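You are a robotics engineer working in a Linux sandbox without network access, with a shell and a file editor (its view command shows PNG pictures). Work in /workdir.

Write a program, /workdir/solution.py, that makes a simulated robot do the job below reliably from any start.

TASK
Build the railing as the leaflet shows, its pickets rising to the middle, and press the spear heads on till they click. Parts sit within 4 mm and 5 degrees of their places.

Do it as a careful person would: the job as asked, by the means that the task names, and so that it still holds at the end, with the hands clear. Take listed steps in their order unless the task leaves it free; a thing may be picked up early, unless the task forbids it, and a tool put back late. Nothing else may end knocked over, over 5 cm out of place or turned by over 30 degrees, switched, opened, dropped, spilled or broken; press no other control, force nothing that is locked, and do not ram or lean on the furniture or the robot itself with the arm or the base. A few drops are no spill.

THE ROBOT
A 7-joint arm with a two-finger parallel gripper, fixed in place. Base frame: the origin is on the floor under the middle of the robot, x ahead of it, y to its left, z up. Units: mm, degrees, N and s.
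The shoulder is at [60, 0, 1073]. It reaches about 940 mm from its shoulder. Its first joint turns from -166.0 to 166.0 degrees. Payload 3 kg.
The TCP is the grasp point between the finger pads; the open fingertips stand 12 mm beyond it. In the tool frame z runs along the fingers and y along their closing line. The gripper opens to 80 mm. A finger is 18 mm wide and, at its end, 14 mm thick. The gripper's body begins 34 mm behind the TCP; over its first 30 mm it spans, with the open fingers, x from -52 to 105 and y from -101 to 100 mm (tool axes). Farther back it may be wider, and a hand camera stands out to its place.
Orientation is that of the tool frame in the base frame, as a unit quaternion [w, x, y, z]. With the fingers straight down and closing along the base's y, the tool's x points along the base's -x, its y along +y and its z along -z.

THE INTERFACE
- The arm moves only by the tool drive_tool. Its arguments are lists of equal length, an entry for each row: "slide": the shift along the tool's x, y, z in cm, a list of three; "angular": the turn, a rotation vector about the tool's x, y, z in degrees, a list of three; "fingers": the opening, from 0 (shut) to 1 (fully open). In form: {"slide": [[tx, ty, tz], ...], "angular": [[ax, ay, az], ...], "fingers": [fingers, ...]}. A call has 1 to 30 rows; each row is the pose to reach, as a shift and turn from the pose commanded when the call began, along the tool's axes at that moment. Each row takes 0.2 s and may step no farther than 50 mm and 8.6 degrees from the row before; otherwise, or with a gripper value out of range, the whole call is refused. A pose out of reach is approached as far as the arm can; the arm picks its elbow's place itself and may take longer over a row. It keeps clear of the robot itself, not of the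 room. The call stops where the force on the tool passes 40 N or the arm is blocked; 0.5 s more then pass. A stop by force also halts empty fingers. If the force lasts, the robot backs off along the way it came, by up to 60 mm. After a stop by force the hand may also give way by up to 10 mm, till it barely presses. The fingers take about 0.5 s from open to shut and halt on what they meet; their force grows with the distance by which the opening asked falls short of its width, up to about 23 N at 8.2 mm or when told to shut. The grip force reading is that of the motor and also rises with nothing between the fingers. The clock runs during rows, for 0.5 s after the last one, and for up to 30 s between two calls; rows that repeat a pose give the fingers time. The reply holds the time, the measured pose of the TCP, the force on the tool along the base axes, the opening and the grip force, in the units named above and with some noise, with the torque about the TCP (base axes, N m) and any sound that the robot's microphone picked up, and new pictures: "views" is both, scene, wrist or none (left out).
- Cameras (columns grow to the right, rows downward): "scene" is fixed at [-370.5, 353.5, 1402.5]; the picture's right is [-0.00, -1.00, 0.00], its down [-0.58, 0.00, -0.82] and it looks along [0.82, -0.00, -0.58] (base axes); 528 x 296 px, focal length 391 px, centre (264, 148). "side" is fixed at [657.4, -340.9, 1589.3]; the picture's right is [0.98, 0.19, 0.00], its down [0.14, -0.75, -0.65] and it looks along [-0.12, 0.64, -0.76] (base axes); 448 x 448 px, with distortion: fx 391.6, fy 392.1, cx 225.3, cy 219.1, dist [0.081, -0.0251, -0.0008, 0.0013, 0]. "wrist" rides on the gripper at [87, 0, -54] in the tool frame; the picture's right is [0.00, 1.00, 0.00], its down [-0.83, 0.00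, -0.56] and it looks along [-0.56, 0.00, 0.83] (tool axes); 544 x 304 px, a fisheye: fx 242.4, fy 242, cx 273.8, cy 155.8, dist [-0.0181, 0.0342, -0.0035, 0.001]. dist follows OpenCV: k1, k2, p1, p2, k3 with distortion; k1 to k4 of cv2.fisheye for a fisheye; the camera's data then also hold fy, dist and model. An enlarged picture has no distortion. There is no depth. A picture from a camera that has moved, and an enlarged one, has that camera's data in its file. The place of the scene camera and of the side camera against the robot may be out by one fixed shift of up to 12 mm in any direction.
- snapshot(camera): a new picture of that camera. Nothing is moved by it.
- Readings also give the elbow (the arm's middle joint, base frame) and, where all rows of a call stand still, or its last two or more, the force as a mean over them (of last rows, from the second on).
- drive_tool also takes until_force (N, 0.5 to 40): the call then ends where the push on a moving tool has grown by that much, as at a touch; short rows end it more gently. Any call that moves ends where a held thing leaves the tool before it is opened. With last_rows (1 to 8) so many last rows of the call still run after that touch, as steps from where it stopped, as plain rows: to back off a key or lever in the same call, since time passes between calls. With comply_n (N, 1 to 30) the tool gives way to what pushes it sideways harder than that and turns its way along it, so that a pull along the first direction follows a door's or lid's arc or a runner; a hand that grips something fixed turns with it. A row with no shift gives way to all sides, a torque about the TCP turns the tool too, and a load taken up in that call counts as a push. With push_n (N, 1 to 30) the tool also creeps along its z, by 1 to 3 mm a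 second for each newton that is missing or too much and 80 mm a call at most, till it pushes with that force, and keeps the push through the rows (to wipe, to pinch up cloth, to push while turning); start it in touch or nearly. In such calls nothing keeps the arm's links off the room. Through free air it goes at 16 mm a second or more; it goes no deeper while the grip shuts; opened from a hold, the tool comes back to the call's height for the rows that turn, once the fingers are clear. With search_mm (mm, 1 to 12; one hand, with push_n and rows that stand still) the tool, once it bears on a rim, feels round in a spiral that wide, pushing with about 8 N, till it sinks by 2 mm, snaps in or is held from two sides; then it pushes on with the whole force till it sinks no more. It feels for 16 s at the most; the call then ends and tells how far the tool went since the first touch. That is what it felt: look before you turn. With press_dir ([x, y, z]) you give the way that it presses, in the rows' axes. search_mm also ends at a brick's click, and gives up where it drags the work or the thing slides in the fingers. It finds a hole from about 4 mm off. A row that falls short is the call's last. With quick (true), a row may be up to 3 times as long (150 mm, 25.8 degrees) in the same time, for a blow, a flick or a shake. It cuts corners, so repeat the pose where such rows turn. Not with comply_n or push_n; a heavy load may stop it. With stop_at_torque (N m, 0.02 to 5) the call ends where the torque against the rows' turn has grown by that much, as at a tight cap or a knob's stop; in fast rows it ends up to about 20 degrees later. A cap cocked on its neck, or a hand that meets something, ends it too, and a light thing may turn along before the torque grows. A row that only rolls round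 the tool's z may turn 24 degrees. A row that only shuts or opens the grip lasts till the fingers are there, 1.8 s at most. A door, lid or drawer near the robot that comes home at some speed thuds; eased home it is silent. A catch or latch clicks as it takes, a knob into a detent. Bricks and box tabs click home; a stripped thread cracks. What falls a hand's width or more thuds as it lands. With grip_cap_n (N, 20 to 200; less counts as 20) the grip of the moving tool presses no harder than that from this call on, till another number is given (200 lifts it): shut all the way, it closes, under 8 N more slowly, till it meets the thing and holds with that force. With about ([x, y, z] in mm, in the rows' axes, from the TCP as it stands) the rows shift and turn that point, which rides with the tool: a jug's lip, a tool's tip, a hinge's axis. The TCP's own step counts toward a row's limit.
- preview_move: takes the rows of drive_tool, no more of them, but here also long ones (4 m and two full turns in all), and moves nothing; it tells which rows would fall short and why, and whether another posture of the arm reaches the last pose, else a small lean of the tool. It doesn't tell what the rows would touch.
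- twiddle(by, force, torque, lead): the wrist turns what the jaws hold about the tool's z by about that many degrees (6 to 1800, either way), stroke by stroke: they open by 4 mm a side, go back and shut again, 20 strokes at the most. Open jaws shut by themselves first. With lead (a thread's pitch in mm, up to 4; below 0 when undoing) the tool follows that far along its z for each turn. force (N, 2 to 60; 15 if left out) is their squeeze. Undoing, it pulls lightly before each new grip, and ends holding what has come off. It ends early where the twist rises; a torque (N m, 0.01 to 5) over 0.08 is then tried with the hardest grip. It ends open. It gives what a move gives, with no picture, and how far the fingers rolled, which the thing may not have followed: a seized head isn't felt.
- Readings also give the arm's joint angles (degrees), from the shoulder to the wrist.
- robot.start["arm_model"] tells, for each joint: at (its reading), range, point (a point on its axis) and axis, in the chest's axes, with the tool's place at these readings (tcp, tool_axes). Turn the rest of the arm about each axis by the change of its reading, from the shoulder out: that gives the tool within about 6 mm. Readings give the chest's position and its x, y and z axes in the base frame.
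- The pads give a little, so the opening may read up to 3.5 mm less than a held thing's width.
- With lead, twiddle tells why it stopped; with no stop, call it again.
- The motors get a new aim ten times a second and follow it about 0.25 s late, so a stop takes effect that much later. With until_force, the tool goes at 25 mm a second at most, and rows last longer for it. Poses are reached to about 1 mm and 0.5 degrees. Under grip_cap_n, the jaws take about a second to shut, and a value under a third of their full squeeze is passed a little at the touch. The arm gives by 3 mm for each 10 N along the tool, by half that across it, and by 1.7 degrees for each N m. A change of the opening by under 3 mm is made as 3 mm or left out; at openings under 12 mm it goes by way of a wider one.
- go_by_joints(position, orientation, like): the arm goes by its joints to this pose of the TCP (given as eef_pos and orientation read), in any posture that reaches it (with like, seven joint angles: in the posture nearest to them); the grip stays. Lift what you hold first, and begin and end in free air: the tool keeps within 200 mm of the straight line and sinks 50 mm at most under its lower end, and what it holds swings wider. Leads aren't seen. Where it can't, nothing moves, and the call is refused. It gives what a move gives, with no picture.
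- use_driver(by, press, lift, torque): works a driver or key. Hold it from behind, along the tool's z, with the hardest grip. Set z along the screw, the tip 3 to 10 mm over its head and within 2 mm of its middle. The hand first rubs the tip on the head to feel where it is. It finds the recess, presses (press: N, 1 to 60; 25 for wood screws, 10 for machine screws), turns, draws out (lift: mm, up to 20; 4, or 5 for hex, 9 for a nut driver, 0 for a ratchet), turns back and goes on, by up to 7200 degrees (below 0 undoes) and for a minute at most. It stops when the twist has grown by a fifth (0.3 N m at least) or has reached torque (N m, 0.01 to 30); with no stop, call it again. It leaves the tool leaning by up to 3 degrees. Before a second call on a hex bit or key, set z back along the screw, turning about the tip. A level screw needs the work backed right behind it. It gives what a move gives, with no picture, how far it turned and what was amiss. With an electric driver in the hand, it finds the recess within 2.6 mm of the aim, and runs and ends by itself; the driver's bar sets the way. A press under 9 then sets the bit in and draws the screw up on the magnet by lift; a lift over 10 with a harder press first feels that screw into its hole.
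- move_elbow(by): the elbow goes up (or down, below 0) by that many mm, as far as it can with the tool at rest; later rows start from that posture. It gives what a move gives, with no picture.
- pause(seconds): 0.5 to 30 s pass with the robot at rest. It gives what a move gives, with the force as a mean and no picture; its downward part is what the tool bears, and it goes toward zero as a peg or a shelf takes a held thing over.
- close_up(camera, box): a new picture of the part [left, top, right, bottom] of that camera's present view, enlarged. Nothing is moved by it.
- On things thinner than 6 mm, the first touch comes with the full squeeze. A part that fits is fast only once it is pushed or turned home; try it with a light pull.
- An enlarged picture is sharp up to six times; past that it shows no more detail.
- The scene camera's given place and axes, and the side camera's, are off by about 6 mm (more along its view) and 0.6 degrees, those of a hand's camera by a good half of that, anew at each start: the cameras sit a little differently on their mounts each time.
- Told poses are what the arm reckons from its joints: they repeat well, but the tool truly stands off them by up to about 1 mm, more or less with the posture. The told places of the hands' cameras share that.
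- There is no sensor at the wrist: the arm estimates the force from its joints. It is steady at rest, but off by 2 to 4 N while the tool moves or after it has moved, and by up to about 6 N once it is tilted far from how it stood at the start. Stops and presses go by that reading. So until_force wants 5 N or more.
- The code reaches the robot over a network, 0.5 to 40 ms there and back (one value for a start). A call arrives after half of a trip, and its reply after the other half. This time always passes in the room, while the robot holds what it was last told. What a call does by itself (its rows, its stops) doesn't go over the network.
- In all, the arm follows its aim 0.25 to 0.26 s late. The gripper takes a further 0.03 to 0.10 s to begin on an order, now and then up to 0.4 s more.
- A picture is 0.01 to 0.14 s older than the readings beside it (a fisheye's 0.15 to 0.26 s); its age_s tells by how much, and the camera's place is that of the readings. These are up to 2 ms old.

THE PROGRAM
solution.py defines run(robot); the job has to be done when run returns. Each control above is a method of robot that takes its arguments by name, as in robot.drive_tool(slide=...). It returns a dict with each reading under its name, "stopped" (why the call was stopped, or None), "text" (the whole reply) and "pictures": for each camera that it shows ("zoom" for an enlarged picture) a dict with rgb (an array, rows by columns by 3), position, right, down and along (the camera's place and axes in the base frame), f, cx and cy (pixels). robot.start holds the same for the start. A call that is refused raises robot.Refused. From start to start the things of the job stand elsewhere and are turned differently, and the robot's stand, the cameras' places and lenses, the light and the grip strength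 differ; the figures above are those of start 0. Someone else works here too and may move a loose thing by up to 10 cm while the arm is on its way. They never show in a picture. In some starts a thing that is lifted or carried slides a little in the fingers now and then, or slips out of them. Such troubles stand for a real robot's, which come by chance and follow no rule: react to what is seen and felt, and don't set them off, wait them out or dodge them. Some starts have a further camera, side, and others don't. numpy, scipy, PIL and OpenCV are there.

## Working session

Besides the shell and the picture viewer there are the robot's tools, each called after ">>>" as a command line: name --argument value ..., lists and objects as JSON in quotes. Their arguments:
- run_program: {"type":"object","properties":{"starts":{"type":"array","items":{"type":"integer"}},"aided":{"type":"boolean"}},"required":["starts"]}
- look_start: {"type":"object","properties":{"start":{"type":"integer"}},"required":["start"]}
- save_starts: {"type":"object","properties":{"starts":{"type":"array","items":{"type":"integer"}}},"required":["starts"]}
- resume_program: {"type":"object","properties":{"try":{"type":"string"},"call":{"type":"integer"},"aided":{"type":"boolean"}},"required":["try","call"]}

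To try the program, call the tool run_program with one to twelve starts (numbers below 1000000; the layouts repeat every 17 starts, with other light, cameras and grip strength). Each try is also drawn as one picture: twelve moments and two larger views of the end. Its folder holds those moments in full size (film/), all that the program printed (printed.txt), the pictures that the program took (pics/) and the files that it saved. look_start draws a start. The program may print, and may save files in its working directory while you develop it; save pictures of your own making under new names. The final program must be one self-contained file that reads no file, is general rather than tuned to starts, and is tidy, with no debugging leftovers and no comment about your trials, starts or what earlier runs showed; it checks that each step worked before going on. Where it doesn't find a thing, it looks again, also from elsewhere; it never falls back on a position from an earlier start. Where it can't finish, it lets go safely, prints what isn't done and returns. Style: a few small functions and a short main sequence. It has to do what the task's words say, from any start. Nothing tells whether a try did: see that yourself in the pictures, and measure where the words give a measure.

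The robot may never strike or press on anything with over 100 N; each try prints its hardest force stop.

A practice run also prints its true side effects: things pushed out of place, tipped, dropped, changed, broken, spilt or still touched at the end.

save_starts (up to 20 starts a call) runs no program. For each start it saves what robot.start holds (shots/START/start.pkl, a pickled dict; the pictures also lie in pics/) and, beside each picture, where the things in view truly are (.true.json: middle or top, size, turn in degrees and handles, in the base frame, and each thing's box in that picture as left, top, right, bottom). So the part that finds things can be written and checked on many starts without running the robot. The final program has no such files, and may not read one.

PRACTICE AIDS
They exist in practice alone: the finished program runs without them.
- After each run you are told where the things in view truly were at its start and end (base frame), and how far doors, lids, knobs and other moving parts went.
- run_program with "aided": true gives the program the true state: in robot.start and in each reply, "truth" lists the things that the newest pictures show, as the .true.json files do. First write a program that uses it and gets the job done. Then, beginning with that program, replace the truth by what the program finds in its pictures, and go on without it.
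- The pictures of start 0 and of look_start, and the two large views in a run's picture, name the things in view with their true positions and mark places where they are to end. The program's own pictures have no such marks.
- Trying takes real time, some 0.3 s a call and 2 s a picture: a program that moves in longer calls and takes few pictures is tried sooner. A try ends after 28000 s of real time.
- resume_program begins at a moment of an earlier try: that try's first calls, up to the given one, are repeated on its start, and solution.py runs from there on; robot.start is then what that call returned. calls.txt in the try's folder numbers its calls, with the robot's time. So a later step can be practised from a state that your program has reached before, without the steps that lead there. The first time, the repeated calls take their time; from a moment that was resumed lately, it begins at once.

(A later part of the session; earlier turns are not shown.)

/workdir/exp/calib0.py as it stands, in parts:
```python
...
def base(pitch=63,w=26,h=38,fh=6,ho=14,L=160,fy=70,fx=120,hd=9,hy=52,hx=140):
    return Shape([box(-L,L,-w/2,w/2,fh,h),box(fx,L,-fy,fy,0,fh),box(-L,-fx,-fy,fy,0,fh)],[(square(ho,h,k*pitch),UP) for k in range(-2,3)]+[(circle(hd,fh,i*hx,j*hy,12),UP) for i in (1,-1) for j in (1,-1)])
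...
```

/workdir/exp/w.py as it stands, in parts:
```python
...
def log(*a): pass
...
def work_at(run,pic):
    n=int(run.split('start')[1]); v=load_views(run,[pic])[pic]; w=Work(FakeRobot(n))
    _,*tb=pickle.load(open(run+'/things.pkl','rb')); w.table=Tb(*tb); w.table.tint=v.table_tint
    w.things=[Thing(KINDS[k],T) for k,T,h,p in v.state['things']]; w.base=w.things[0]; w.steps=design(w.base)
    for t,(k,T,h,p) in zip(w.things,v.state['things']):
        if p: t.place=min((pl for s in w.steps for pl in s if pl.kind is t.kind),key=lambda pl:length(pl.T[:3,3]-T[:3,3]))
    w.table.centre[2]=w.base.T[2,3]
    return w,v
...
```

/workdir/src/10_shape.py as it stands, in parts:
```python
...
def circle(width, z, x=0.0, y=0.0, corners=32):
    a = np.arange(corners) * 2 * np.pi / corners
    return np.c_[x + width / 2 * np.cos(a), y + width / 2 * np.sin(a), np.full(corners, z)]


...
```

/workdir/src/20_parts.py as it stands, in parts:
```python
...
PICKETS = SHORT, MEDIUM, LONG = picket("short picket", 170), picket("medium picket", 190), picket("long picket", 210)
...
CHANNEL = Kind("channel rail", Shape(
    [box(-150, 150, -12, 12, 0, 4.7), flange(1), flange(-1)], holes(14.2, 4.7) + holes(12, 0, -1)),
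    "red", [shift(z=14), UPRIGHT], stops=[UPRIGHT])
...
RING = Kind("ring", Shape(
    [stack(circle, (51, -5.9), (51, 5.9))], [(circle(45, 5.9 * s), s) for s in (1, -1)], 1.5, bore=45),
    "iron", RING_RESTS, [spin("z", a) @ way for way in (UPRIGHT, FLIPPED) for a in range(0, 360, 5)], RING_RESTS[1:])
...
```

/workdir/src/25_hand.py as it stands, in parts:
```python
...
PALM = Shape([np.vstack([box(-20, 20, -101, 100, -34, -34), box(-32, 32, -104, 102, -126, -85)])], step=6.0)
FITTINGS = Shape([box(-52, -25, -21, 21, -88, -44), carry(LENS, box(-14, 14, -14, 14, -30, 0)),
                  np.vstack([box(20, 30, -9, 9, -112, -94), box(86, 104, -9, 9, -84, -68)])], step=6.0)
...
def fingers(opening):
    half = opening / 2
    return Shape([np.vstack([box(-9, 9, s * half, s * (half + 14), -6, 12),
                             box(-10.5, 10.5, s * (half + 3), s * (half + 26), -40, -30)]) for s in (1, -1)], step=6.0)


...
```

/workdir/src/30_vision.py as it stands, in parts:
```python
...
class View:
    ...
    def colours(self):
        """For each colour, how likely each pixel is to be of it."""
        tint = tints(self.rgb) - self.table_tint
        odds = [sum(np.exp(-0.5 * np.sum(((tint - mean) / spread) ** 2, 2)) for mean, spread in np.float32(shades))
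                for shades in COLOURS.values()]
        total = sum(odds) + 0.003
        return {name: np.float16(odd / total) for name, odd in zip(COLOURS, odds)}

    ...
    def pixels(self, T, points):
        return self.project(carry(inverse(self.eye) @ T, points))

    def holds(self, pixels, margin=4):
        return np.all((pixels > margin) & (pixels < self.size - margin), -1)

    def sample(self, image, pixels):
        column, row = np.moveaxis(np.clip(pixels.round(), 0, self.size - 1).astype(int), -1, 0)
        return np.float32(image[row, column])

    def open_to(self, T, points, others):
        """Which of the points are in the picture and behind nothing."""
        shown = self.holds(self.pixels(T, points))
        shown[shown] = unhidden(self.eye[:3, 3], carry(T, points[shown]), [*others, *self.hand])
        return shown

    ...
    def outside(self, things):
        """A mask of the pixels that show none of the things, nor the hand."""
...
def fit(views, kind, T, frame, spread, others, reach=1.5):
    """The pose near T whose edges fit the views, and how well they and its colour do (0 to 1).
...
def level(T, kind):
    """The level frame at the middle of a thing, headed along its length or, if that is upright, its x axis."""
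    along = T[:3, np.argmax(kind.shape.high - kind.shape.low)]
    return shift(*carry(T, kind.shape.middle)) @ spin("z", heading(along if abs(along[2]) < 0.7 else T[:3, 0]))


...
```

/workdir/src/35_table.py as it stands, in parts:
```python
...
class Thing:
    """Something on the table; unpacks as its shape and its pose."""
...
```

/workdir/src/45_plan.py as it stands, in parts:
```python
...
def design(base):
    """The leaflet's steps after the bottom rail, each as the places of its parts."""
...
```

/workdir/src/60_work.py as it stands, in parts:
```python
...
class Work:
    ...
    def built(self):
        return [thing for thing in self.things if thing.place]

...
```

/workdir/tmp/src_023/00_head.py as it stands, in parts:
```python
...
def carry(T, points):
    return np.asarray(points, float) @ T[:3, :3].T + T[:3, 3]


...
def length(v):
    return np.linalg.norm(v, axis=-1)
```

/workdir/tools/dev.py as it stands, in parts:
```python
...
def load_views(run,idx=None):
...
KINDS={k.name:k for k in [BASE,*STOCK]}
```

```bash
cd /workdir && cat tools/dev.py exp/w.py tools/ed.py tools/digest.py; cat src/35_table.py
```

```text
import glob,pickle,sys
sys.path.insert(0,'/workdir/tools')
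from mont import mont
for _f in sorted(glob.glob('/workdir/src/*.py')): exec(compile(open(_f).read(),_f,'exec'))
np.set_printoptions(precision=2,suppress=True,linewidth=200)
def draw(view,items,others=(),gam=.75,im=None):
    if im is None: im=(255*(view.rgb[...,::-1]/255.)**gam).astype('u1').copy()
    for k,(s,T) in enumerate(items):
        p,w=view.edges_of(s,T,others)
        for u in view.project(carry(inverse(view.eye)@T,p)):
            cv2.circle(im,(int(round(u[0]*16)),int(round(u[1]*16))),8,[(0,255,0),(255,255,0),(255,0,255)][k%3],-1,cv2.LINE_AA,4)
    return im
def load_views(run,idx=None):
    out=[];f=open(run+'/pics.pkl','rb')
    while True:
        try: p,op,lens,tint,clock=pickle.load(f)
        except EOFError: break
        if idx is None or len(out) in idx:
            p['rgb']=cv2.imdecode(p['rgb'],1); v=View(p,op,lens,tint); v.clock=clock; v.state=p.get('state')
        else: v=None
        out.append(v)
    return out
KINDS={k.name:k for k in [BASE,*STOCK]}
exec(open('/workdir/tools/dev.py').read())
import time
def log(*a): pass
class Tb(Table):
    failed=[]
    def __init__(s,T,half,centre): s.T,s.half,s.centre=T,half,centre
class FakeRobot:
    def __init__(s,n): s.start=pickle.load(open(f'/workdir/shots/{n%17}/start.pkl','rb'))
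def work_at(run,pic):
    n=int(run.split('start')[1]); v=load_views(run,[pic])[pic]; w=Work(FakeRobot(n))
    _,*tb=pickle.load(open(run+'/things.pkl','rb')); w.table=Tb(*tb); w.table.tint=v.table_tint
    w.things=[Thing(KINDS[k],T) for k,T,h,p in v.state['things']]; w.base=w.things[0]; w.steps=design(w.base)
    for t,(k,T,h,p) in zip(w.things,v.state['things']):
        if p: t.place=min((pl for s in w.steps for pl in s if pl.kind is t.kind),key=lambda pl:length(pl.T[:3,3]-T[:3,3]))
    w.table.centre[2]=w.base.T[2,3]
    return w,v
def desc(l):
    tool=l.place.T@l.hold
    return f"g{GRIPS[l.place.kind].index(l.grip)} t{np.degrees(np.arccos(-tool[2,2]))*(-1 if tool[2,0]>0 else 1):.0f} c{l.cost:.1f}"
def plan_view(w,extra=(),name='a'):
    im=np.full((900,900,3),255,'u1'); P=lambda p:(450-(np.atleast_2d(p)[:,1::-1]-w.table.centre[1::-1])*0.75).round().astype(np.int32)
    cv2.polylines(im,[P(carry(w.table.T,square(2,0)*(*w.table.half,0)))],True,(0,0,0))
    for col,ts in (((0,0,200),w.things),((0,160,0),extra)):
      for s,T in ts:
        for so in s.solids: cv2.polylines(im,[cv2.convexHull(P(carry(T,so)))],True,col)
    cv2.circle(im,tuple(P(w.arm.chain.shoulder)[0].tolist()),8,(255,0,0))
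    for p in w.poles: cv2.circle(im,tuple(P(np.array(p))[0].tolist()),8,(0,0,0))
    cv2.imwrite(f'/workdir/tmp/{name}.png',im)
def sub(f,a,b):
    f='/workdir/src/'+f; s=open(f).read(); assert s.count(a)==1,(f,a,s.count(a)); open(f,'w').write(s.replace(a,b))
def between(f,a,z,b):
    f='/workdir/src/'+f; s=open(f).read(); assert s.count(a)==1,(f,a,s.count(a)); i=s.index(a); j=s.index(z,i+1) if z else len(s); open(f,'w').write(s[:i]+b+s[j:])
import sys,re
import numpy as np
def nums(s): return np.array([float(x) for x in re.findall(r'-?\d+\.?\d*(?:e-?\d+)?',s)])
for d in sys.argv[1:]:
    print('==',d); pic=0; lowers=0; fmax=0; cur=''
    for l in open(d+'/log.txt'):
        l=l.rstrip()
        if l.startswith('   pic'): pic=int(l.split()[1]); continue
        if l.startswith('transfer'): lowers=0; cur=l
        if l.startswith('   mv'):
            F=nums(l.split(' F ')[1].split(']')[0]); call=l.split()[1]
            if 'snap' not in l and np.linalg.norm(F)>9: print(pic,'call',call,'force',F,cur[9:30])
            if 'heard' in l and 'snap' not in l: print(pic,'call',call,l[l.index('heard'):][:70],cur[9:30])
            if 'out of reach' in l: print(pic,'call',call,'out of reach',cur[9:30])
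        elif l.startswith('  held'):
            v=nums(l.split('TRUE')[0])
            if v[0]<0.55 or np.linalg.norm(v[1:4])>2.5 or np.linalg.norm(v[4:])>2: print(pic,l[:120])
        elif l.startswith('  lower'):
            lowers+=1
            if lowers>1: print(pic,'call',call,'again',l)
        elif l.startswith('  sits'):
            v=nums(l.split('TRUE')[0])
            if v[0]<0.45 or np.linalg.norm(v[1:4])>3: print(pic,l[:120])
        elif l.startswith('  locate'):
            v=nums(l.split('TRUE')[0])
            if v[0]<0.55 or np.linalg.norm(v[1:4])>4: print(pic,l[:120])
        elif l.startswith('  base'):
            v=nums(l)
            if v[0]>0.4 and (np.linalg.norm(v[1:4])>1.5 or abs(v[6])>0.3): print(pic,l[:120])
        elif l.startswith('transfer'):
            if 'halt' in l: print(pic,l[:100])
        elif l.startswith(("TROUBLE","REFUSED","end","things","PUT","INJ","  found","  tips","  groove")) and not (l.startswith("  found") and pic<11): print(pic,'call',call,l[:140])
# ---------------------------------------------------------------- the table and what is on it

SEEN, SURE = 0.4, 0.6        # a fit better than this is taken for the thing, and than this ends the search
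STOCK = {LEAFLET: 1, STAND: 1, SHORT: 2, MEDIUM: 2, LONG: 1, CHANNEL: 1, FLAT: 1, RING: 4, CRADLES: 1, TRESTLE: 1,
         COLLAR: 3, SPEAR: 5}


class Thing:
    """Something on the table; unpacks as its shape and its pose."""

    def __init__(self, kind, T, place=None, doubtful=False):
        self.kind, self.T, self.place, self.doubtful = kind, T, place, doubtful

    def __iter__(self):
        return iter((self.kind.shape, self.T))

    @property
    def middle(self):
        return carry(self.T, self.kind.shape.middle)

    @property
    def corners(self):
        return carry(self.T, self.kind.shape.corners)


class Table:
    """The table top as the views show it round a point near its middle: height, tint and outline.

    failed holds the things that were thought to lie on it, but could not be picked up.
    """

    def __init__(self, views, near):
        self.failed, heights = [], near[2] + np.arange(-150, 151, 5)
        details = {view: view.detail() for view in views[:5]}
        self.centre = max((np.array([*near[:2], z]) for z in heights), key=lambda at: self.accord(details, at))
        corner = self.centre - (200, 200, 0)
        patch = np.concatenate([view.flattened(np.dstack([tints(view.rgb), view.outside([])]), corner, 5, 80)
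                                for view in views]).reshape(-1, 4)
        self.tint = np.median(patch[patch[:, 3] == 1, :3], 0)
        for view in views:
            view.table_tint = self.tint
        origin, cell, size = self.centre - (1000, 1000, 0), 5, 400
        top = colour_map(views, [view.weighted("table", view.outside([])) for view in views], origin, cell, size) > 0.5
        top = cv2.morphologyEx(np.uint8(top), cv2.MORPH_OPEN, np.ones((3, 3)))
        _, patches, stats, _ = cv2.connectedComponentsWithStats(top)
        middle, sides, angle = cv2.minAreaRect(cv2.findNonZero(np.uint8(patches == 1 + stats[1:, 4].argmax())))
        self.T = shift(*origin) @ shift(*np.array(middle) * cell) @ spin("z", angle)
        self.half = np.array(sides) * cell / 2

    @staticmethod
    def accord(details, centre):
        """How well the details of some views agree on what lies in the level plane through centre."""
        layers = np.array([view.flattened(detail, centre - (400, 400, 0), 4, 200) for view, detail in details.items()])
        return np.sum(layers.sum(0) ** 2) / (np.sum(layers ** 2) + 1e-6)

    def mask(self, view):
        """The pixels of a view that have the table top behind them."""
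        top = carry(self.T, np.mgrid[-1:1:40j, -1:1:40j, :1].reshape(3, -1).T * (*self.half - 10, 0))
        top = carry(inverse(view.eye), top + (0, 0, self.centre[2] - self.T[2, 3]))
        outline = cv2.convexHull(view.project(top[top[:, 2] > 50]).round().astype(np.int32))
        return cv2.fillConvexPoly(np.zeros(view.size[::-1], np.float32), outline, 1)

    def inset(self, points):
        """How far within the table's outline the points lie."""
        return np.min(self.half - abs(carry(inverse(self.T), points)[..., :2]), -1)


def lens_by_pads(views):
    """The camera's pose in the tool's axes, shifted so that it sees the finger pads where they are."""
    pairs = [(view, *pad_edges(view.opening)) for view in views]
    shifts = np.array(list(itertools.product(np.arange(-14, 15.0), repeat=3)))
    score = np.hstack([sum(view.match(view.tool, points, ways, part @ view.tool[:3, :3].T)
                           for view, points, ways in pairs) for part in np.split(shifts, 29)])
    seen = inverse(LENS) @ shift(*shifts[score.argmax()])
    x, _ = settle(pairs, lambda x: [seen @ shift(*x)] * len(pairs), (2, 2, 2), (1, 0.7, 0.5, 0.3, 0.3))
    return inverse(seen @ shift(*x))


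def lens_by_rail(views, lens, T):
    """The camera's pose, turned so that the views agree on the bottom rail near T; that rail; how well they do."""
    pairs = shown_edges(views, BASE.shape, T, [])
    tools = np.array([inverse(view.tool) @ T for view, _, _ in pairs])
    x, support = settle(pairs, lambda x: inverse(lens) @ nudge(x[:6]) @ tools @ nudge((*x[6:9], 0, 0, x[9])),
                        (0.03, 0.03, 0.03, 0.5, 0.5, 0.5, 20, 20, 20, 5), (10, 8, 6, 4, 3, 2, 1.5, 1, 1, 0.7, 0.7, 0.5))
    return inverse(nudge(x[:6])) @ lens, T @ nudge((*x[6:9], 0, 0, x[9])), support


def clash(kind, T, things, share=0.15):
    """Whether a thing at T would stand where one of the things is."""
    core = carry(T, kind.shape.core[:200])
    return any(np.mean(shape.gap(carry(inverse(U), core)) < 0) > share for shape, U in things)


def masks_for(views, table, kind, things):
    """For each view, the pixels over the table that show neither a thing's outline nor one that looks like a kind."""
    similar = [thing for thing in things if kind.colour in (thing.kind.colour, "wood") or thing.kind is LEAFLET
               or (kind.colour, thing.kind.colour) == ("brass", "wood")]
    brush = np.ones((5, 5))
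    outlines = [cv2.morphologyEx(cv2.dilate(view.outside(things), brush), cv2.MORPH_GRADIENT, brush) for view in views]
    return [view.outside(similar) * table.mask(view) * (1 - outline) for view, outline in zip(views, outlines)]


def guesses(views, table, kind, rests, things):
    """Rough poses, best first, of things of a kind that rest on the table."""
    masks = masks_for(views, table, kind, things)
    spots = [entry for rest in rests for entry in spot(views, masks, kind, rest, table.centre, 650)]
    return [T for _, T in sorted(spots, key=lambda entry: -entry[0]) if table.inset(level(T, kind)[:3, 3]) > 0]


def measure(views, kind, T, things, play, sliding=False):
    """The pose of a thing that rests within play of T, or if sliding further along its length, and how well it fits."""
    seeing = [view for view in views if view.holds(view.pixels(T, kind.shape.middle), -50)]
    lengthwise = max(play, min(50, sliding * kind.shape.radius / 1.6))
    span = np.array([lengthwise, play, 0.3, 0.1, 0.1, min(15, np.degrees(2 * play / kind.shape.radius))])
    return search(seeing, kind, T, level(T, kind), span, things, trust=-0.05 if sliding else 0.07)


def both_ways(kind, T):
    """A pose on the table and, for a thing with two unlike ends, the same turned end for end."""
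    frame = level(T, kind)
    return [T, frame @ spin("z", 180) @ inverse(frame) @ T][:1 + (kind in POINTED)]


def least_support(kind):
    return 0.25 if kind.colour in ("wood", "paper") else SEEN


def resting(views, table, kind, rests, things, count):
    """Fits (pose, support) of things of a kind that rest on the table, till count of them are sure."""
    fits, tried, solid = [], 0, [thing for thing in things if thing.kind.colour != "wood"]
    for T in guesses(views, table, kind, rests, things):
        sure = [(kind.shape, U) for U, support in fits if support > SURE]
        if tried < 2 * (count + len(rests)) and len(sure) < count and not clash(kind, T, solid + sure):
            tried, play = tried + 1, max(6.0, 4 * kind.shape.step)
            fits += [measure(views, kind, U, things, play, sliding=True) for U in both_ways(kind, T)]
    return fits


def refits(views, kind, T, things):
    """Fits (pose, support) of a thing in any attitude whose place and long axis are roughly those of T."""
    shape, fits = kind.shape, []
    long = (shape.high - shape.low == max(shape.high - shape.low)) & (kind is not RING)
    span = np.r_[np.where(long, min(24, shape.radius / 3), 4), np.where(long, 45, 0)]
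    seeing = [view for view in views if view.holds(view.pixels(T, shape.middle), -50)]
    frames = [T @ shift(*shape.middle) @ spin("x", angle) for angle in range(0, 360, 15)]
    for frame in [max(frames, key=lambda frame: frame[2, 2])] if long[0] else frames[::12][:1 + (kind in POINTED)]:
        T = fit(seeing, kind, frame @ shift(*-shape.middle), frame, (5, 5, 5, 10, 10, 10), things, 5)[0]
        T, support = search(seeing, kind, T, T @ shift(*shape.middle), span, things, least=3, trust=0)
        shown = sum(view.open_to(T, shape.core[:100], things).mean() for view in seeing)
        fits.append((T, support * min(1.0, shown)))
    return fits


def askew(views, table, kind, things, count, centre, radius):
    """Fits of fallen things of a kind, in any attitude and within radius of centre, till count of them are sure."""
    rough, fits, sure = [], [], 0
    for T in tumble(views, masks_for(views, table, kind, things), kind, centre, radius):
        if len(rough) < (3 if sure >= count else 8) and not clash(kind, T, [*things, *rough], 0.3):
            rough.append((kind.shape, T))
            fits += refits(views, kind, T, things)
            sure += fits[-1][1] > SURE
    return fits


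def find(views, table, kind, things, count, fallen):
    """Up to count more things of a kind: as they were laid out, or if fallen in any way. Failed ones count for less."""
    failed = [thing for thing in table.failed if thing.kind is kind]

    def merit(T, support):
        return SEEN + (support - SEEN) / 2 ** sum(clash(kind, T, [thing]) for thing in failed)

    rests = kind.rests if fallen else [] if kind in PICKETS else kind.rests[:1]
    fits = resting(views, table, kind, rests, things, count + bool(failed)) if rests else []
    log('find', kind.name, count, np.array([support for _, support in fits]))  #DEV
    fits = [(T, merit(T, support), merit(T, support) > SURE and kind not in PICKETS) for T, support in fits]
    if fallen and kind in GRIPS and sum(support > SURE + 0.1 and sure for _, support, sure in fits) < count:
        fits += [(T, merit(T, support) - 0.04, False)
                 for T, support in askew(views, table, kind, things, count + bool(failed), table.centre, 650)]
        log('askew', kind.name, np.array([support for _, support, _ in fits]))  #DEV
    found, solid = [], [thing for thing in things if thing.kind.colour != "wood"]
    for T, support, sure in sorted(fits, key=lambda entry: -entry[1]):
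        if support > least_support(kind) and len(found) < count and not clash(kind, T, solid + found):
            found.append(Thing(kind, T, doubtful=fallen and kind in GRIPS and not sure))
            log('  found', kind.name, support, sure, carry(T, kind.shape.middle), np.degrees(np.arccos(T[2, 2] * .99999)), truly(kind, T))  #DEV
    return found


def pickets_in(stand, views, things):
    """The missing pickets that are in their stand, with the lengths that go best with the tips shown."""
    wanted = [kind for kind in PICKETS for _ in range(missing(kind, things))]
    slots = [stand.T @ shift(x, 0, 5) for x in SLOTS]
    fits = [fit(views, SHORT, T, T, (2, 2, 0.3, 0.5, 0.5, 1), things, 3) for T in slots
            if not clash(SHORT, T, [thing for thing in things if thing is not stand])]
    poses = [T for T, support in sorted(fits, key=lambda entry: -entry[1]) if support > SEEN][:len(wanted)]
    marks = [np.cumsum([tip_shown(views, kind, T, things) - 0.5 for kind in PICKETS]) for T in poses]
    log('slots', np.array([support for _, support in fits]), np.array(marks))  #DEV
    kinds = max(itertools.permutations(wanted, len(poses)),
                key=lambda kinds: sum(mark[PICKETS.index(kind)] for mark, kind in zip(marks, kinds)))
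    return [Thing(kind, T) for kind, T in zip(kinds, poses)]


def tip_shown(views, kind, T, things):
    """The share of the edges of a picket's last 19 mm that the views show."""
    shown, count = 0.0, 3
    for view, points, ways in shown_edges(views, kind.shape, T, things):
        tip = points[:, 2] > kind.shape.high[2] - 19
        if tip.any():
            miss, clear = view.nearest_edge(*view.lines(inverse(view.eye) @ T, points[tip], ways[tip]), 1.5)
            shown, count = shown + clear @ (abs(miss) < 1.5), count + tip.sum()
    return shown / count


def missing(kind, things):
    return STOCK[kind] - sum(thing.kind is kind for thing in things)


def take_stock(views, table, things, fallen):
    """Adds to the things those that are missing and that the views show; if fallen, in any attitude."""
    for kind in STOCK:
        if kind is PICKETS[0]:
            things += [found for stand in things if stand.kind is STAND for found in pickets_in(stand, views, things)]
        if missing(kind, things):
            things += find(views, table, kind, things, missing(kind, things), fallen)


def first_sight(views, pad_views, near):
    """The camera's true pose in the hand, the table and the bottom rail, or None without that rail."""
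    lens = lens_by_pads(pad_views)
    for view in views:
        view.eye = view.tool @ lens
    table = Table(views, near)
    for T in guesses(views, table, BASE, BASE.rests, [])[:5]:
        T = search(views, BASE, T, level(T, BASE), np.array([14, 6, 14, 0.1, 0.1, 1.5]), [])[0]
        true_lens, T, support = lens_by_rail(views, lens, T)
        log('rail', [support])  #DEV
        if support > 0.6:
            for view in views:
                view.eye = view.tool @ true_lens
            table.centre[2] = T[2, 3]
            return true_lens, table, Thing(BASE, T)
    return None
```

```bash
cd /workdir && grep -h -A4 "  groove" runs/0{19,20,21,22,23,24}_*/log.txt 2>/dev/null | grep -E "groove|mv" | awk '/groove/{if(l)print l; l=$2" "$4" "$6; n=0; next} {n++; if(n<=2){ s=$0; sub(/.*err /,"",s); sub(/ F .*/,"",s); split(s,a,/[][ ]+/); l=l" | y "a[3]}} END{print l}' | head -100
```

```text
-1.0 0.26 0.0 | y -0.26 | y -0.34
-0.7 1.22 -0.01 | y -0.06 | y -0.06
-0.1 0.08 -0.0 | y 0.08 | y 0.08
0.5 -0.86 -0.01 | y -0.05 | y 0.87
0.2 0.79 -0.01 | y 0.32 | y 0.32
0.3 -0.15 -0.0 | y -0.15 | y -0.15
0.1 -0.09 -0.0 | y -0.09 | y -0.02
-0.4 0.05 0.0 | y 0.05 | y 0.05
-0.8 1.18 0.0 | y -0.03 | y -0.03
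-0.6 0.3 0.0 | y 0.3 | y 0.3
-0.1 0.14 0.0 | y 0.14 | y 0.14
0.0 0.24 -0.0 | y 0.24 | y 0.24
-0.1 0.21 0.0 | y 0.21 | y 0.21
1.2 -0.77 0.0 | y -0.77 | y -0.77
0.2 -0.37 -0.0 | y 0.35 | y 0.35
1.0 -0.64 -0.0 | y 0.03 | y 0.46
0.6 -0.06 -0.0 | y -0.06 | y -0.06
0.2 -0.15 -0.0 | y 0.22 | y 0.15
-0.2 0.48 0.0 | y 0.48 | y 0.48
-0.5 0.88 -0.0 | y -0.6 | y -0.53
-0.5 0.47 -0.0 | y -0.3 | y -0.23
-0.2 0.1 0.0 | y -0.1 | y -0.1
-0.4 0.79 -0.0 | y -0.79 | y 0.05
-0.3 0.61 -0.0 | y 0.56 | y 0.56
-0.5 0.55 -0.0 | y 0.64 | y 0.35
0.4 -0.36 0.0 | y 0.3 | y 0.3
0.2 -0.51 -0.0 | y 0.51 | y -0.31
-0.1 -0.05 0.0 | y -0.05 | y -0.05
-0.1 0.7 0.0 | y -0.24 | y -0.31
0.1 0.25 -0.0 | y 0.18 | y 0.25
-0.6 0.16 0.0 | y 0.16 | y 0.09
-0.9 1.22 0.0 | y -0.18 | y -0.1
-1.2 1.55 -0.0 | y -0.3 | y -0.22
-0.5 0.03 -0.0 | y 0.03 | y 0.03
0.0 -0.01 -0.0 | y 0.08 | y -0.01
0.0 0.08 -0.0 | y 0.08 | y 0.08
-0.2 0.94 -0.0 | y 0.16 | y 0.01
0.6 -0.4 -0.0 | y 0.4 | y 0.39
0.1 -0.4 0.0 | y 0.48 | y 0.48
0.3 -0.09 0.0 | y -0.09 | y -0.02
-0.7 0.59 -0.0 | y -0.76 | y -0.63
-0.6 0.63 -0.01 | y 0.63 | y 0.14
0.4 -0.95 -0.0 | y 0.74 | y 0.74
-0.2 0.79 -0.0 | y 0.36 | y 0.36
0.0 0.11 0.0 | y 0.11 | y -0.74
0.3 -0.71 0.01 | y 0.71 | y 0.05
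-0.1 0.12 -0.0 | y 0.12 | y 0.12
-0.8 0.85 -0.0 | y -0.29 | y -0.29
-1.2 1.76 -0.01 | y 0.42 | y 0.49
1.2 -1.47 -0.0 | y 1.01 | y 1.01
1.3 -1.08 0.0 | y 0.48 | y 0.41
1.1 -0.72 -0.0 | y -0.72 | y -0.72
1.3 -1.46 0.0 | y -0.4 | y -0.18
-0.2 -0.28 0.0 | y -0.28 | y -0.28
0.1 -0.24 -0.0 | y -0.24 | y -0.24
0.2 -0.27 -0.0 | y -0.27 | y 0.37
-0.6 0.25 -0.0 | y 0.25 | y 0.25
-0.3 0.06 0.0 | y 0.06 | y 0.06
-0.7 -0.19 -0.0 | y -0.19 | y -0.19
-0.6 0.85 0.0 | y 0.25 | y -0.35
0.8 -1.44 0.0 | y -0.15 | y -0.15
0.3 -0.89 -0.0 | y 0.42 | y 0.35
0.3 -0.23 0.0 | y -0.23 | y -0.11
0.2 0.24 -0.0 | y 0.24 | y 0.
1.1 -0.27 -0.0 | y -0.27 | y -0.27
0.5 -0.62 -0.0 | y -0.62 | y -0.22
0.8 -0.6 -0.0 | y -0.6 | y -0.6
0.5 -1.0 0.0 | y -0.2 | y -0.2
-0.2 -0.64 0.0 | y 0.16 | y 0.16
0.3 0.52 0.0 | y 0.52 | y -0.23
-0.1 -0.16 0.0 | y -0.16 | y -0.04
-0.2 0.35 0.0 | y -0.16 | y -0.16
-0.3 0.57 0.0 | y -0.49 | y -0.42
-1.0 1.33 -0.01 | y -0.25 | y -0.25
-1.7 1.63 -0.0 | y 0.08 | y 0.15
-1.3 0.9 -0.0 | y 0.01 | y 0.09
-0.4 0.32 0.0 | y 0.32 | y 0.32
-0.2 -0.12 -0.0 | y -0.12 | y -0.12
-0.4 -0.25 0.0 | y -0.25 | y -0.25
-0.5 -0.5 -0.0 | y 0.32 | y 0.4
0.3 -0.15 -0.0 | y 0.15 | y 0.22
0.5 -0.66 0.0 | y 0.73 | y 0.73
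0.7 -0.78 0.0 | y -0.15 | y -0.15
0.5 -0.43 -0.0 | y -0.43 | y -0.43
0.0 0.04 -0.01 | y 0.04 | y 0.04
0.0 -0.26 -0.0 | y -0.26 | y 0.63
0.2 -0.18 0.0 | y -0.1 | y -0.1
0.5 -0.66 0.0 | y -0.04 | y -0.04
0.4 0.03 -0.0 | y 0.03 | y 0.03
0.2 -0.18 -0.0 | y -0.18 | y -0.26
0.1 0.12 0.0 | y 0.12 | y 0.12
-0.3 0.73 -0.01 | y 0.73 | y 0.73
-0.6 0.39 -0.0 | y 0.39 | y 0.39
-0.6 -0.01 0.01 | y -0.01 | y -0.01
-0.3 -0.66 -0.0 | y 0.35 | y 0.27
0.0 0.42 -0.0 | y -0.24 | y -0.29
```

```bash
cd /workdir && export OMP_NUM_THREADS=1 OPENBLAS_NUM_THREADS=1 && cat > exp/r1.py <<'EOF'
exec(open('/workdir/exp/w.py').read())
for pic in (71,76,81,86):
    w,v=work_at('runs/024_start105',pic)
    held=[t for t,(k,T,h,p) in zip(w.things,v.state['things']) if h][0]; w.held=held
    tool=v.tool
    print(pic,'tool in base',(inverse(w.base.T)@tool)[:3].round(2).tolist())
    for name,shape in (('fing',fingers(23)),('palm',PALM),('fit',FITTINGS)):
        for t in w.built():
            if t.kind in PICKETS:
                pts=carry(inverse(tool)@t.T,t.kind.shape.skin)
                for i,pl in enumerate(shape.planes):
                    g=(pts@pl[:,:3].T+pl[:,3]).max(-1)
                    if g.min()<15: print('  ',name,i,t.kind.name,t.place.own[0,3],g.min().round(1),pts[g.argmin()])
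EOF
python exp/r1.py
```

```text
71 tool in base [[-0.98, -0.0, -0.18, 98.46], [-0.01, 1.0, 0.0, -0.03], [0.18, 0.01, -0.98, 155.05]]
   fing 0 short picket 128.0 13.3 [-20.66   5.04 -23.94]
   fing 1 short picket 128.0 13.3 [-20.61  -4.96 -23.98]
   palm 0 short picket 128.0 2.9 [-22.35  -1.94 -31.39]
   fit 0 short picket 128.0 11.9 [-26.29  -1.95 -32.09]
   fit 1 long picket 0.0 5.2 [106.74   2.79 -48.89]
76 tool in base [[-0.99, -0.0, -0.17, 37.27], [-0.0, 1.0, -0.0, -0.59], [0.17, -0.0, -0.99, 174.2]]
   fing 0 medium picket 64.0 10.6 [-17.84   5.5  -24.24]
   fing 1 medium picket 64.0 11.0 [-17.81  -4.5  -24.22]
   palm 0 medium picket 64.0 2.4 [-19.58   2.48 -31.65]
   fit 0 medium picket 64.0 11.7 [-23.52   2.46 -32.33]
81 tool in base [[-0.98, 0.0, 0.17, -35.62], [0.0, 1.0, -0.0, -0.04], [-0.17, -0.0, -0.98, 175.79]]
   fing 0 medium picket -64.0 12.5 [ 19.69   4.91 -23.  ]
   fing 1 medium picket -64.0 12.4 [ 19.67  -5.09 -22.97]
   palm 0 medium picket -64.0 3.6 [ 21.42   1.88 -30.41]
   fit 0 long picket 0.0 4.3 [-41.15   1.97 -39.67]
86 tool in base [[-0.98, 0.0, 0.17, -99.21], [0.0, 1.0, -0.0, -0.45], [-0.17, -0.0, -0.98, 155.71]]
   fing 0 short picket -128.0 12.7 [ 20.07   5.34 -23.16]
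   fing 1 short picket -128.0 12.9 [ 20.05  -4.66 -23.13]
   palm 0 short picket -128.0 3.4 [ 21.8    2.31 -30.57]
   fit 0 medium picket -64.0 4.2 [-40.77   2.39 -39.79]
```

```bash
cd /workdir && export OMP_NUM_THREADS=1 OPENBLAS_NUM_THREADS=1 && cat > exp/r2.py <<'EOF'
exec(open('/workdir/exp/w.py').read())
def share(view,kind,T,others):
    core=kind.shape.core[:300]
    px=view.pixels(T,core[view.open_to(T,core,others)])
    px=px[view.sample(view.outside([o for o in others if o.kind.colour==kind.colour]),px)>0]
    return view.sample(view.colours[kind.colour],px).sum()/(len(px)+3), len(px)
rows=[]
for run in sys.argv[1:]:
    pics={}; pic=0
    for l in open(run+'/log.txt'):
        if l.startswith('   pic'): pic=int(l.split()[1])
        elif l.startswith('  sits ring') or l.startswith('  sits channel') : pics[pic]=1
        elif l.startswith(('TROUBLE a ring','TROUBLE a chan','TROUBLE a flat','INJECT ring','INJECT chan','INJECT flat')): break
    vs=load_views(run,list(pics))
    for p in pics:
        v=vs[p]; things=[Thing(KINDS[k],T,pl) for k,T,h,pl in v.state['things'] if not h]; base=things[0]
        if not any(t.kind is CHANNEL and t.place for t in things): continue
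        for place in design(base)[3]:
            here=[t for t in things if t.kind is RING and t.place and length(t.T[:3,3]-place.T[:3,3])<5]
            present=bool(here) and not (run.endswith('105') and place.own[0,3]==32)
            others=[t for t in things if t not in here]
            if not v.holds(v.pixels(place.T,(0,0,0)),20): continue
            T,s=fit([v],RING,place.T,level(place.T,RING),(2,2,2,2,2,2),others,2.5)
            sh,n=share(v,RING,T,others)
            ray=carry(inverse(place.T),v.eye[:3,3]); ray/=length(ray)
            print(run[5:],p,int(place.own[0,3]),int(present),f'{s:.2f} {sh:.2f} {n} {abs(ray[2]):.2f} {length(T[:3,3]-place.T[:3,3]):.1f} {int(v.f)}',flush=True)
EOF
(python exp/r2.py runs/024_* > tmp/r2a.txt &  python exp/r2.py runs/020_* runs/022_* > tmp/r2b.txt; wait); wc -l tmp/r2?.txt
python - <<'EOF'
import numpy as np
L=[l.split() for f in 'ab' for l in open(f'/workdir/tmp/r2{f}.txt')]
A=np.array([[float(x) for x in l[3:]] for l in L])
import cv2
im=np.full((700,1400,3),255,'u1')
for p,s,sh,n,side,off,f in A:
    cv2.circle(im,(int(20+s*660)+(700 if side>0.2 else 0),int(680-sh*660)),2+int(min(n,100)/30),(0,150,0) if p else (0,0,255),1)
for k in range(11):
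  for o in (0,700):
    cv2.putText(im,str(k/10),(o+10+66*k,698),0,.35,(0,0,0)); cv2.putText(im,str(k/10),(o,684-66*k),0,.35,(0,0,0))
cv2.imwrite('/workdir/tmp/a.png',im)
EOF
```

```text
  172 tmp/r2a.txt
  195 tmp/r2b.txt
  367 total
```

View /workdir/tmp/a.png

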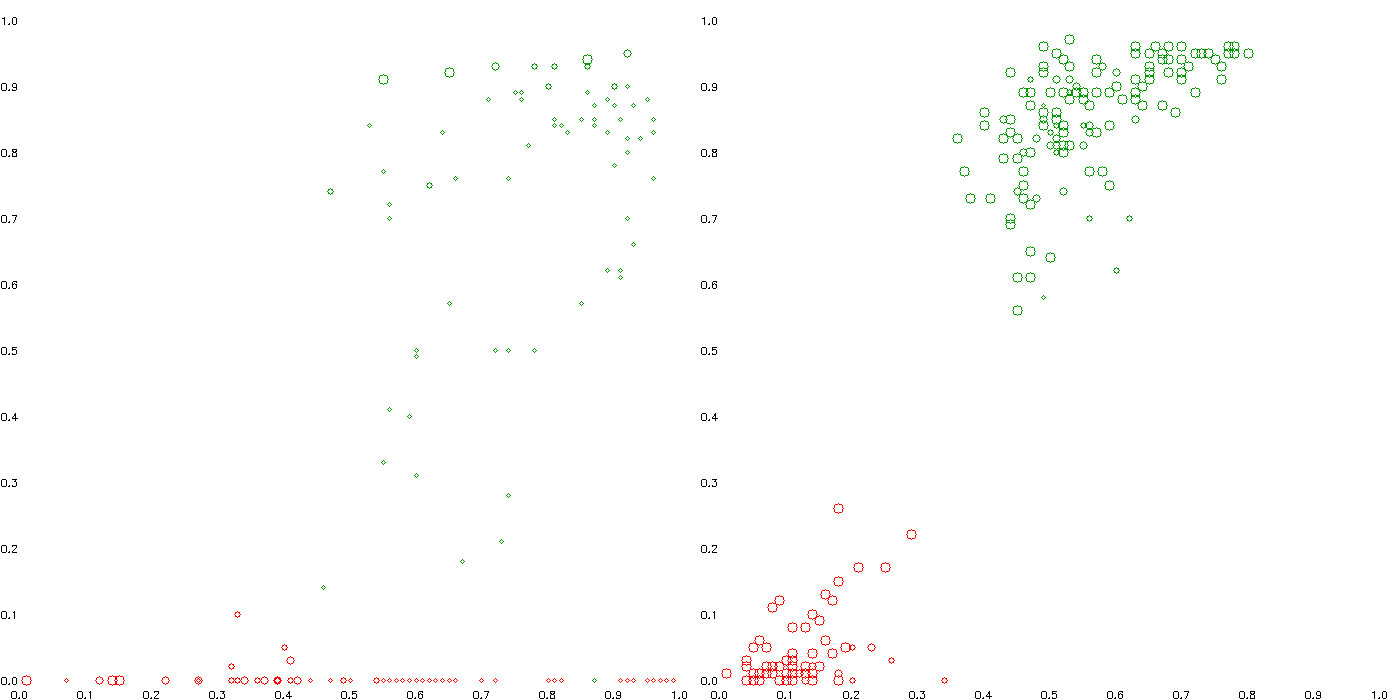

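```bash
cd /workdir && export OMP_NUM_THREADS=1 OPENBLAS_NUM_THREADS=1 && cat > exp/r3.py <<'EOF'
exec(open('/workdir/exp/w.py').read())
def share(view,kind,T,others):
    core=kind.shape.core[:300]
    px=view.pixels(T,core[view.open_to(T,core,others)])
    px=px[view.sample(view.outside([o for o in others if o.kind.colour==kind.colour]),px)>0]
    shades = [kind.colour] + ["paper"] * (kind.colour == "brass")
    return sum(view.sample(view.colours[s],px).sum() for s in shades)/(len(px)+3), len(px)
for run in sys.argv[1:]:
    pics={}; pic=0
    for l in open(run+'/log.txt'):
        if l.startswith('   pic'): pic=int(l.split()[1])
        elif l.startswith('  sits'): pics[pic]=1
        elif l.startswith(('TROUBLE a ring','TROUBLE a chan','TROUBLE a flat','INJECT')): break
    vs=load_views(run,list(pics))
    for p in pics:
        v=vs[p]; things=[Thing(KINDS[k],T,pl) for k,T,h,pl in v.state['things'] if not h]; base=things[0]
        steps=design(base); taken=lambda place:[t for t in things if t.kind is place.kind and t.place and length(t.T[:3,3]-place.T[:3,3])<5]
        last=max(i for i,s in enumerate(steps) if any(taken(pl) for pl in s))
        nxt=last+all(taken(pl) for pl in steps[last])
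        for i,s in enumerate(steps):
          if i in (last,nxt) and i!=3:
            for place in s:
                here=taken(place); kind=place.kind
                others=[t for t in things if t not in here]
                if not v.holds(v.pixels(place.T,kind.shape.middle),20): continue
                T,su=fit([v],kind,place.T,level(place.T,kind),(2,2,2,2,2,2),others,2.5)
                sh,n=share(v,kind,T,others)
                print(run[5:],p,kind.name.split()[-1] if kind in PICKETS else kind.name.split()[0],int(place.own[0,3]),int(bool(here)),f'{su:.2f} {sh:.2f} {n} {length(carry(T,kind.shape.middle)-carry(place.T,kind.shape.middle)):.1f}',flush=True)
        vs[p]=None
EOF
(python exp/r3.py runs/024_* > tmp/r3a.txt &  python exp/r3.py runs/020_* > tmp/r3b.txt; wait); wc -l tmp/r3?.txt
python - <<'EOF'
import numpy as np,cv2
L=[l.split() for f in 'ab' for l in open(f'/workdir/tmp/r3{f}.txt')]
im=np.full((1000,1500,3),255,'u1'); K=['picket','collar','channel','flat','spear']
for l in L:
    k=K.index(l[2]); p,s,sh,n,off=map(float,l[4:])
    cv2.circle(im,(int(20+s*460)+500*(k%3),int(480-sh*460)+500*(k//3)),2+int(min(n,100)/30),((0,150,0) if p else (0,0,255)) if off<3.5 else (255,0,0) if p else (200,200,200),1)
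for k in range(5):
    x,y=500*(k%3),500*(k//3); cv2.putText(im,K[k],(x+40,y+30),0,.7,(0,0,0)); cv2.rectangle(im,(x+20,y+20),(x+480,y+480),(0,0,0)); cv2.line(im,(x+20+184,y+20),(x+20+184,y+480),(150,150,150)); cv2.line(im,(x+20,y+480-184),(x+480,y+480-184),(150,150,150))
cv2.imwrite('/workdir/tmp/a.png',im)
EOF
```

```text
  447 tmp/r3a.txt
   66 tmp/r3b.txt
  513 totalTraceback (most recent call last):
  File "/workdir/exp/r3.py", line 18, in <module>
    last=max(i for i,s in enumerate(steps) if any(taken(pl) for pl in s))
ValueError: max() iterable argument is empty
```

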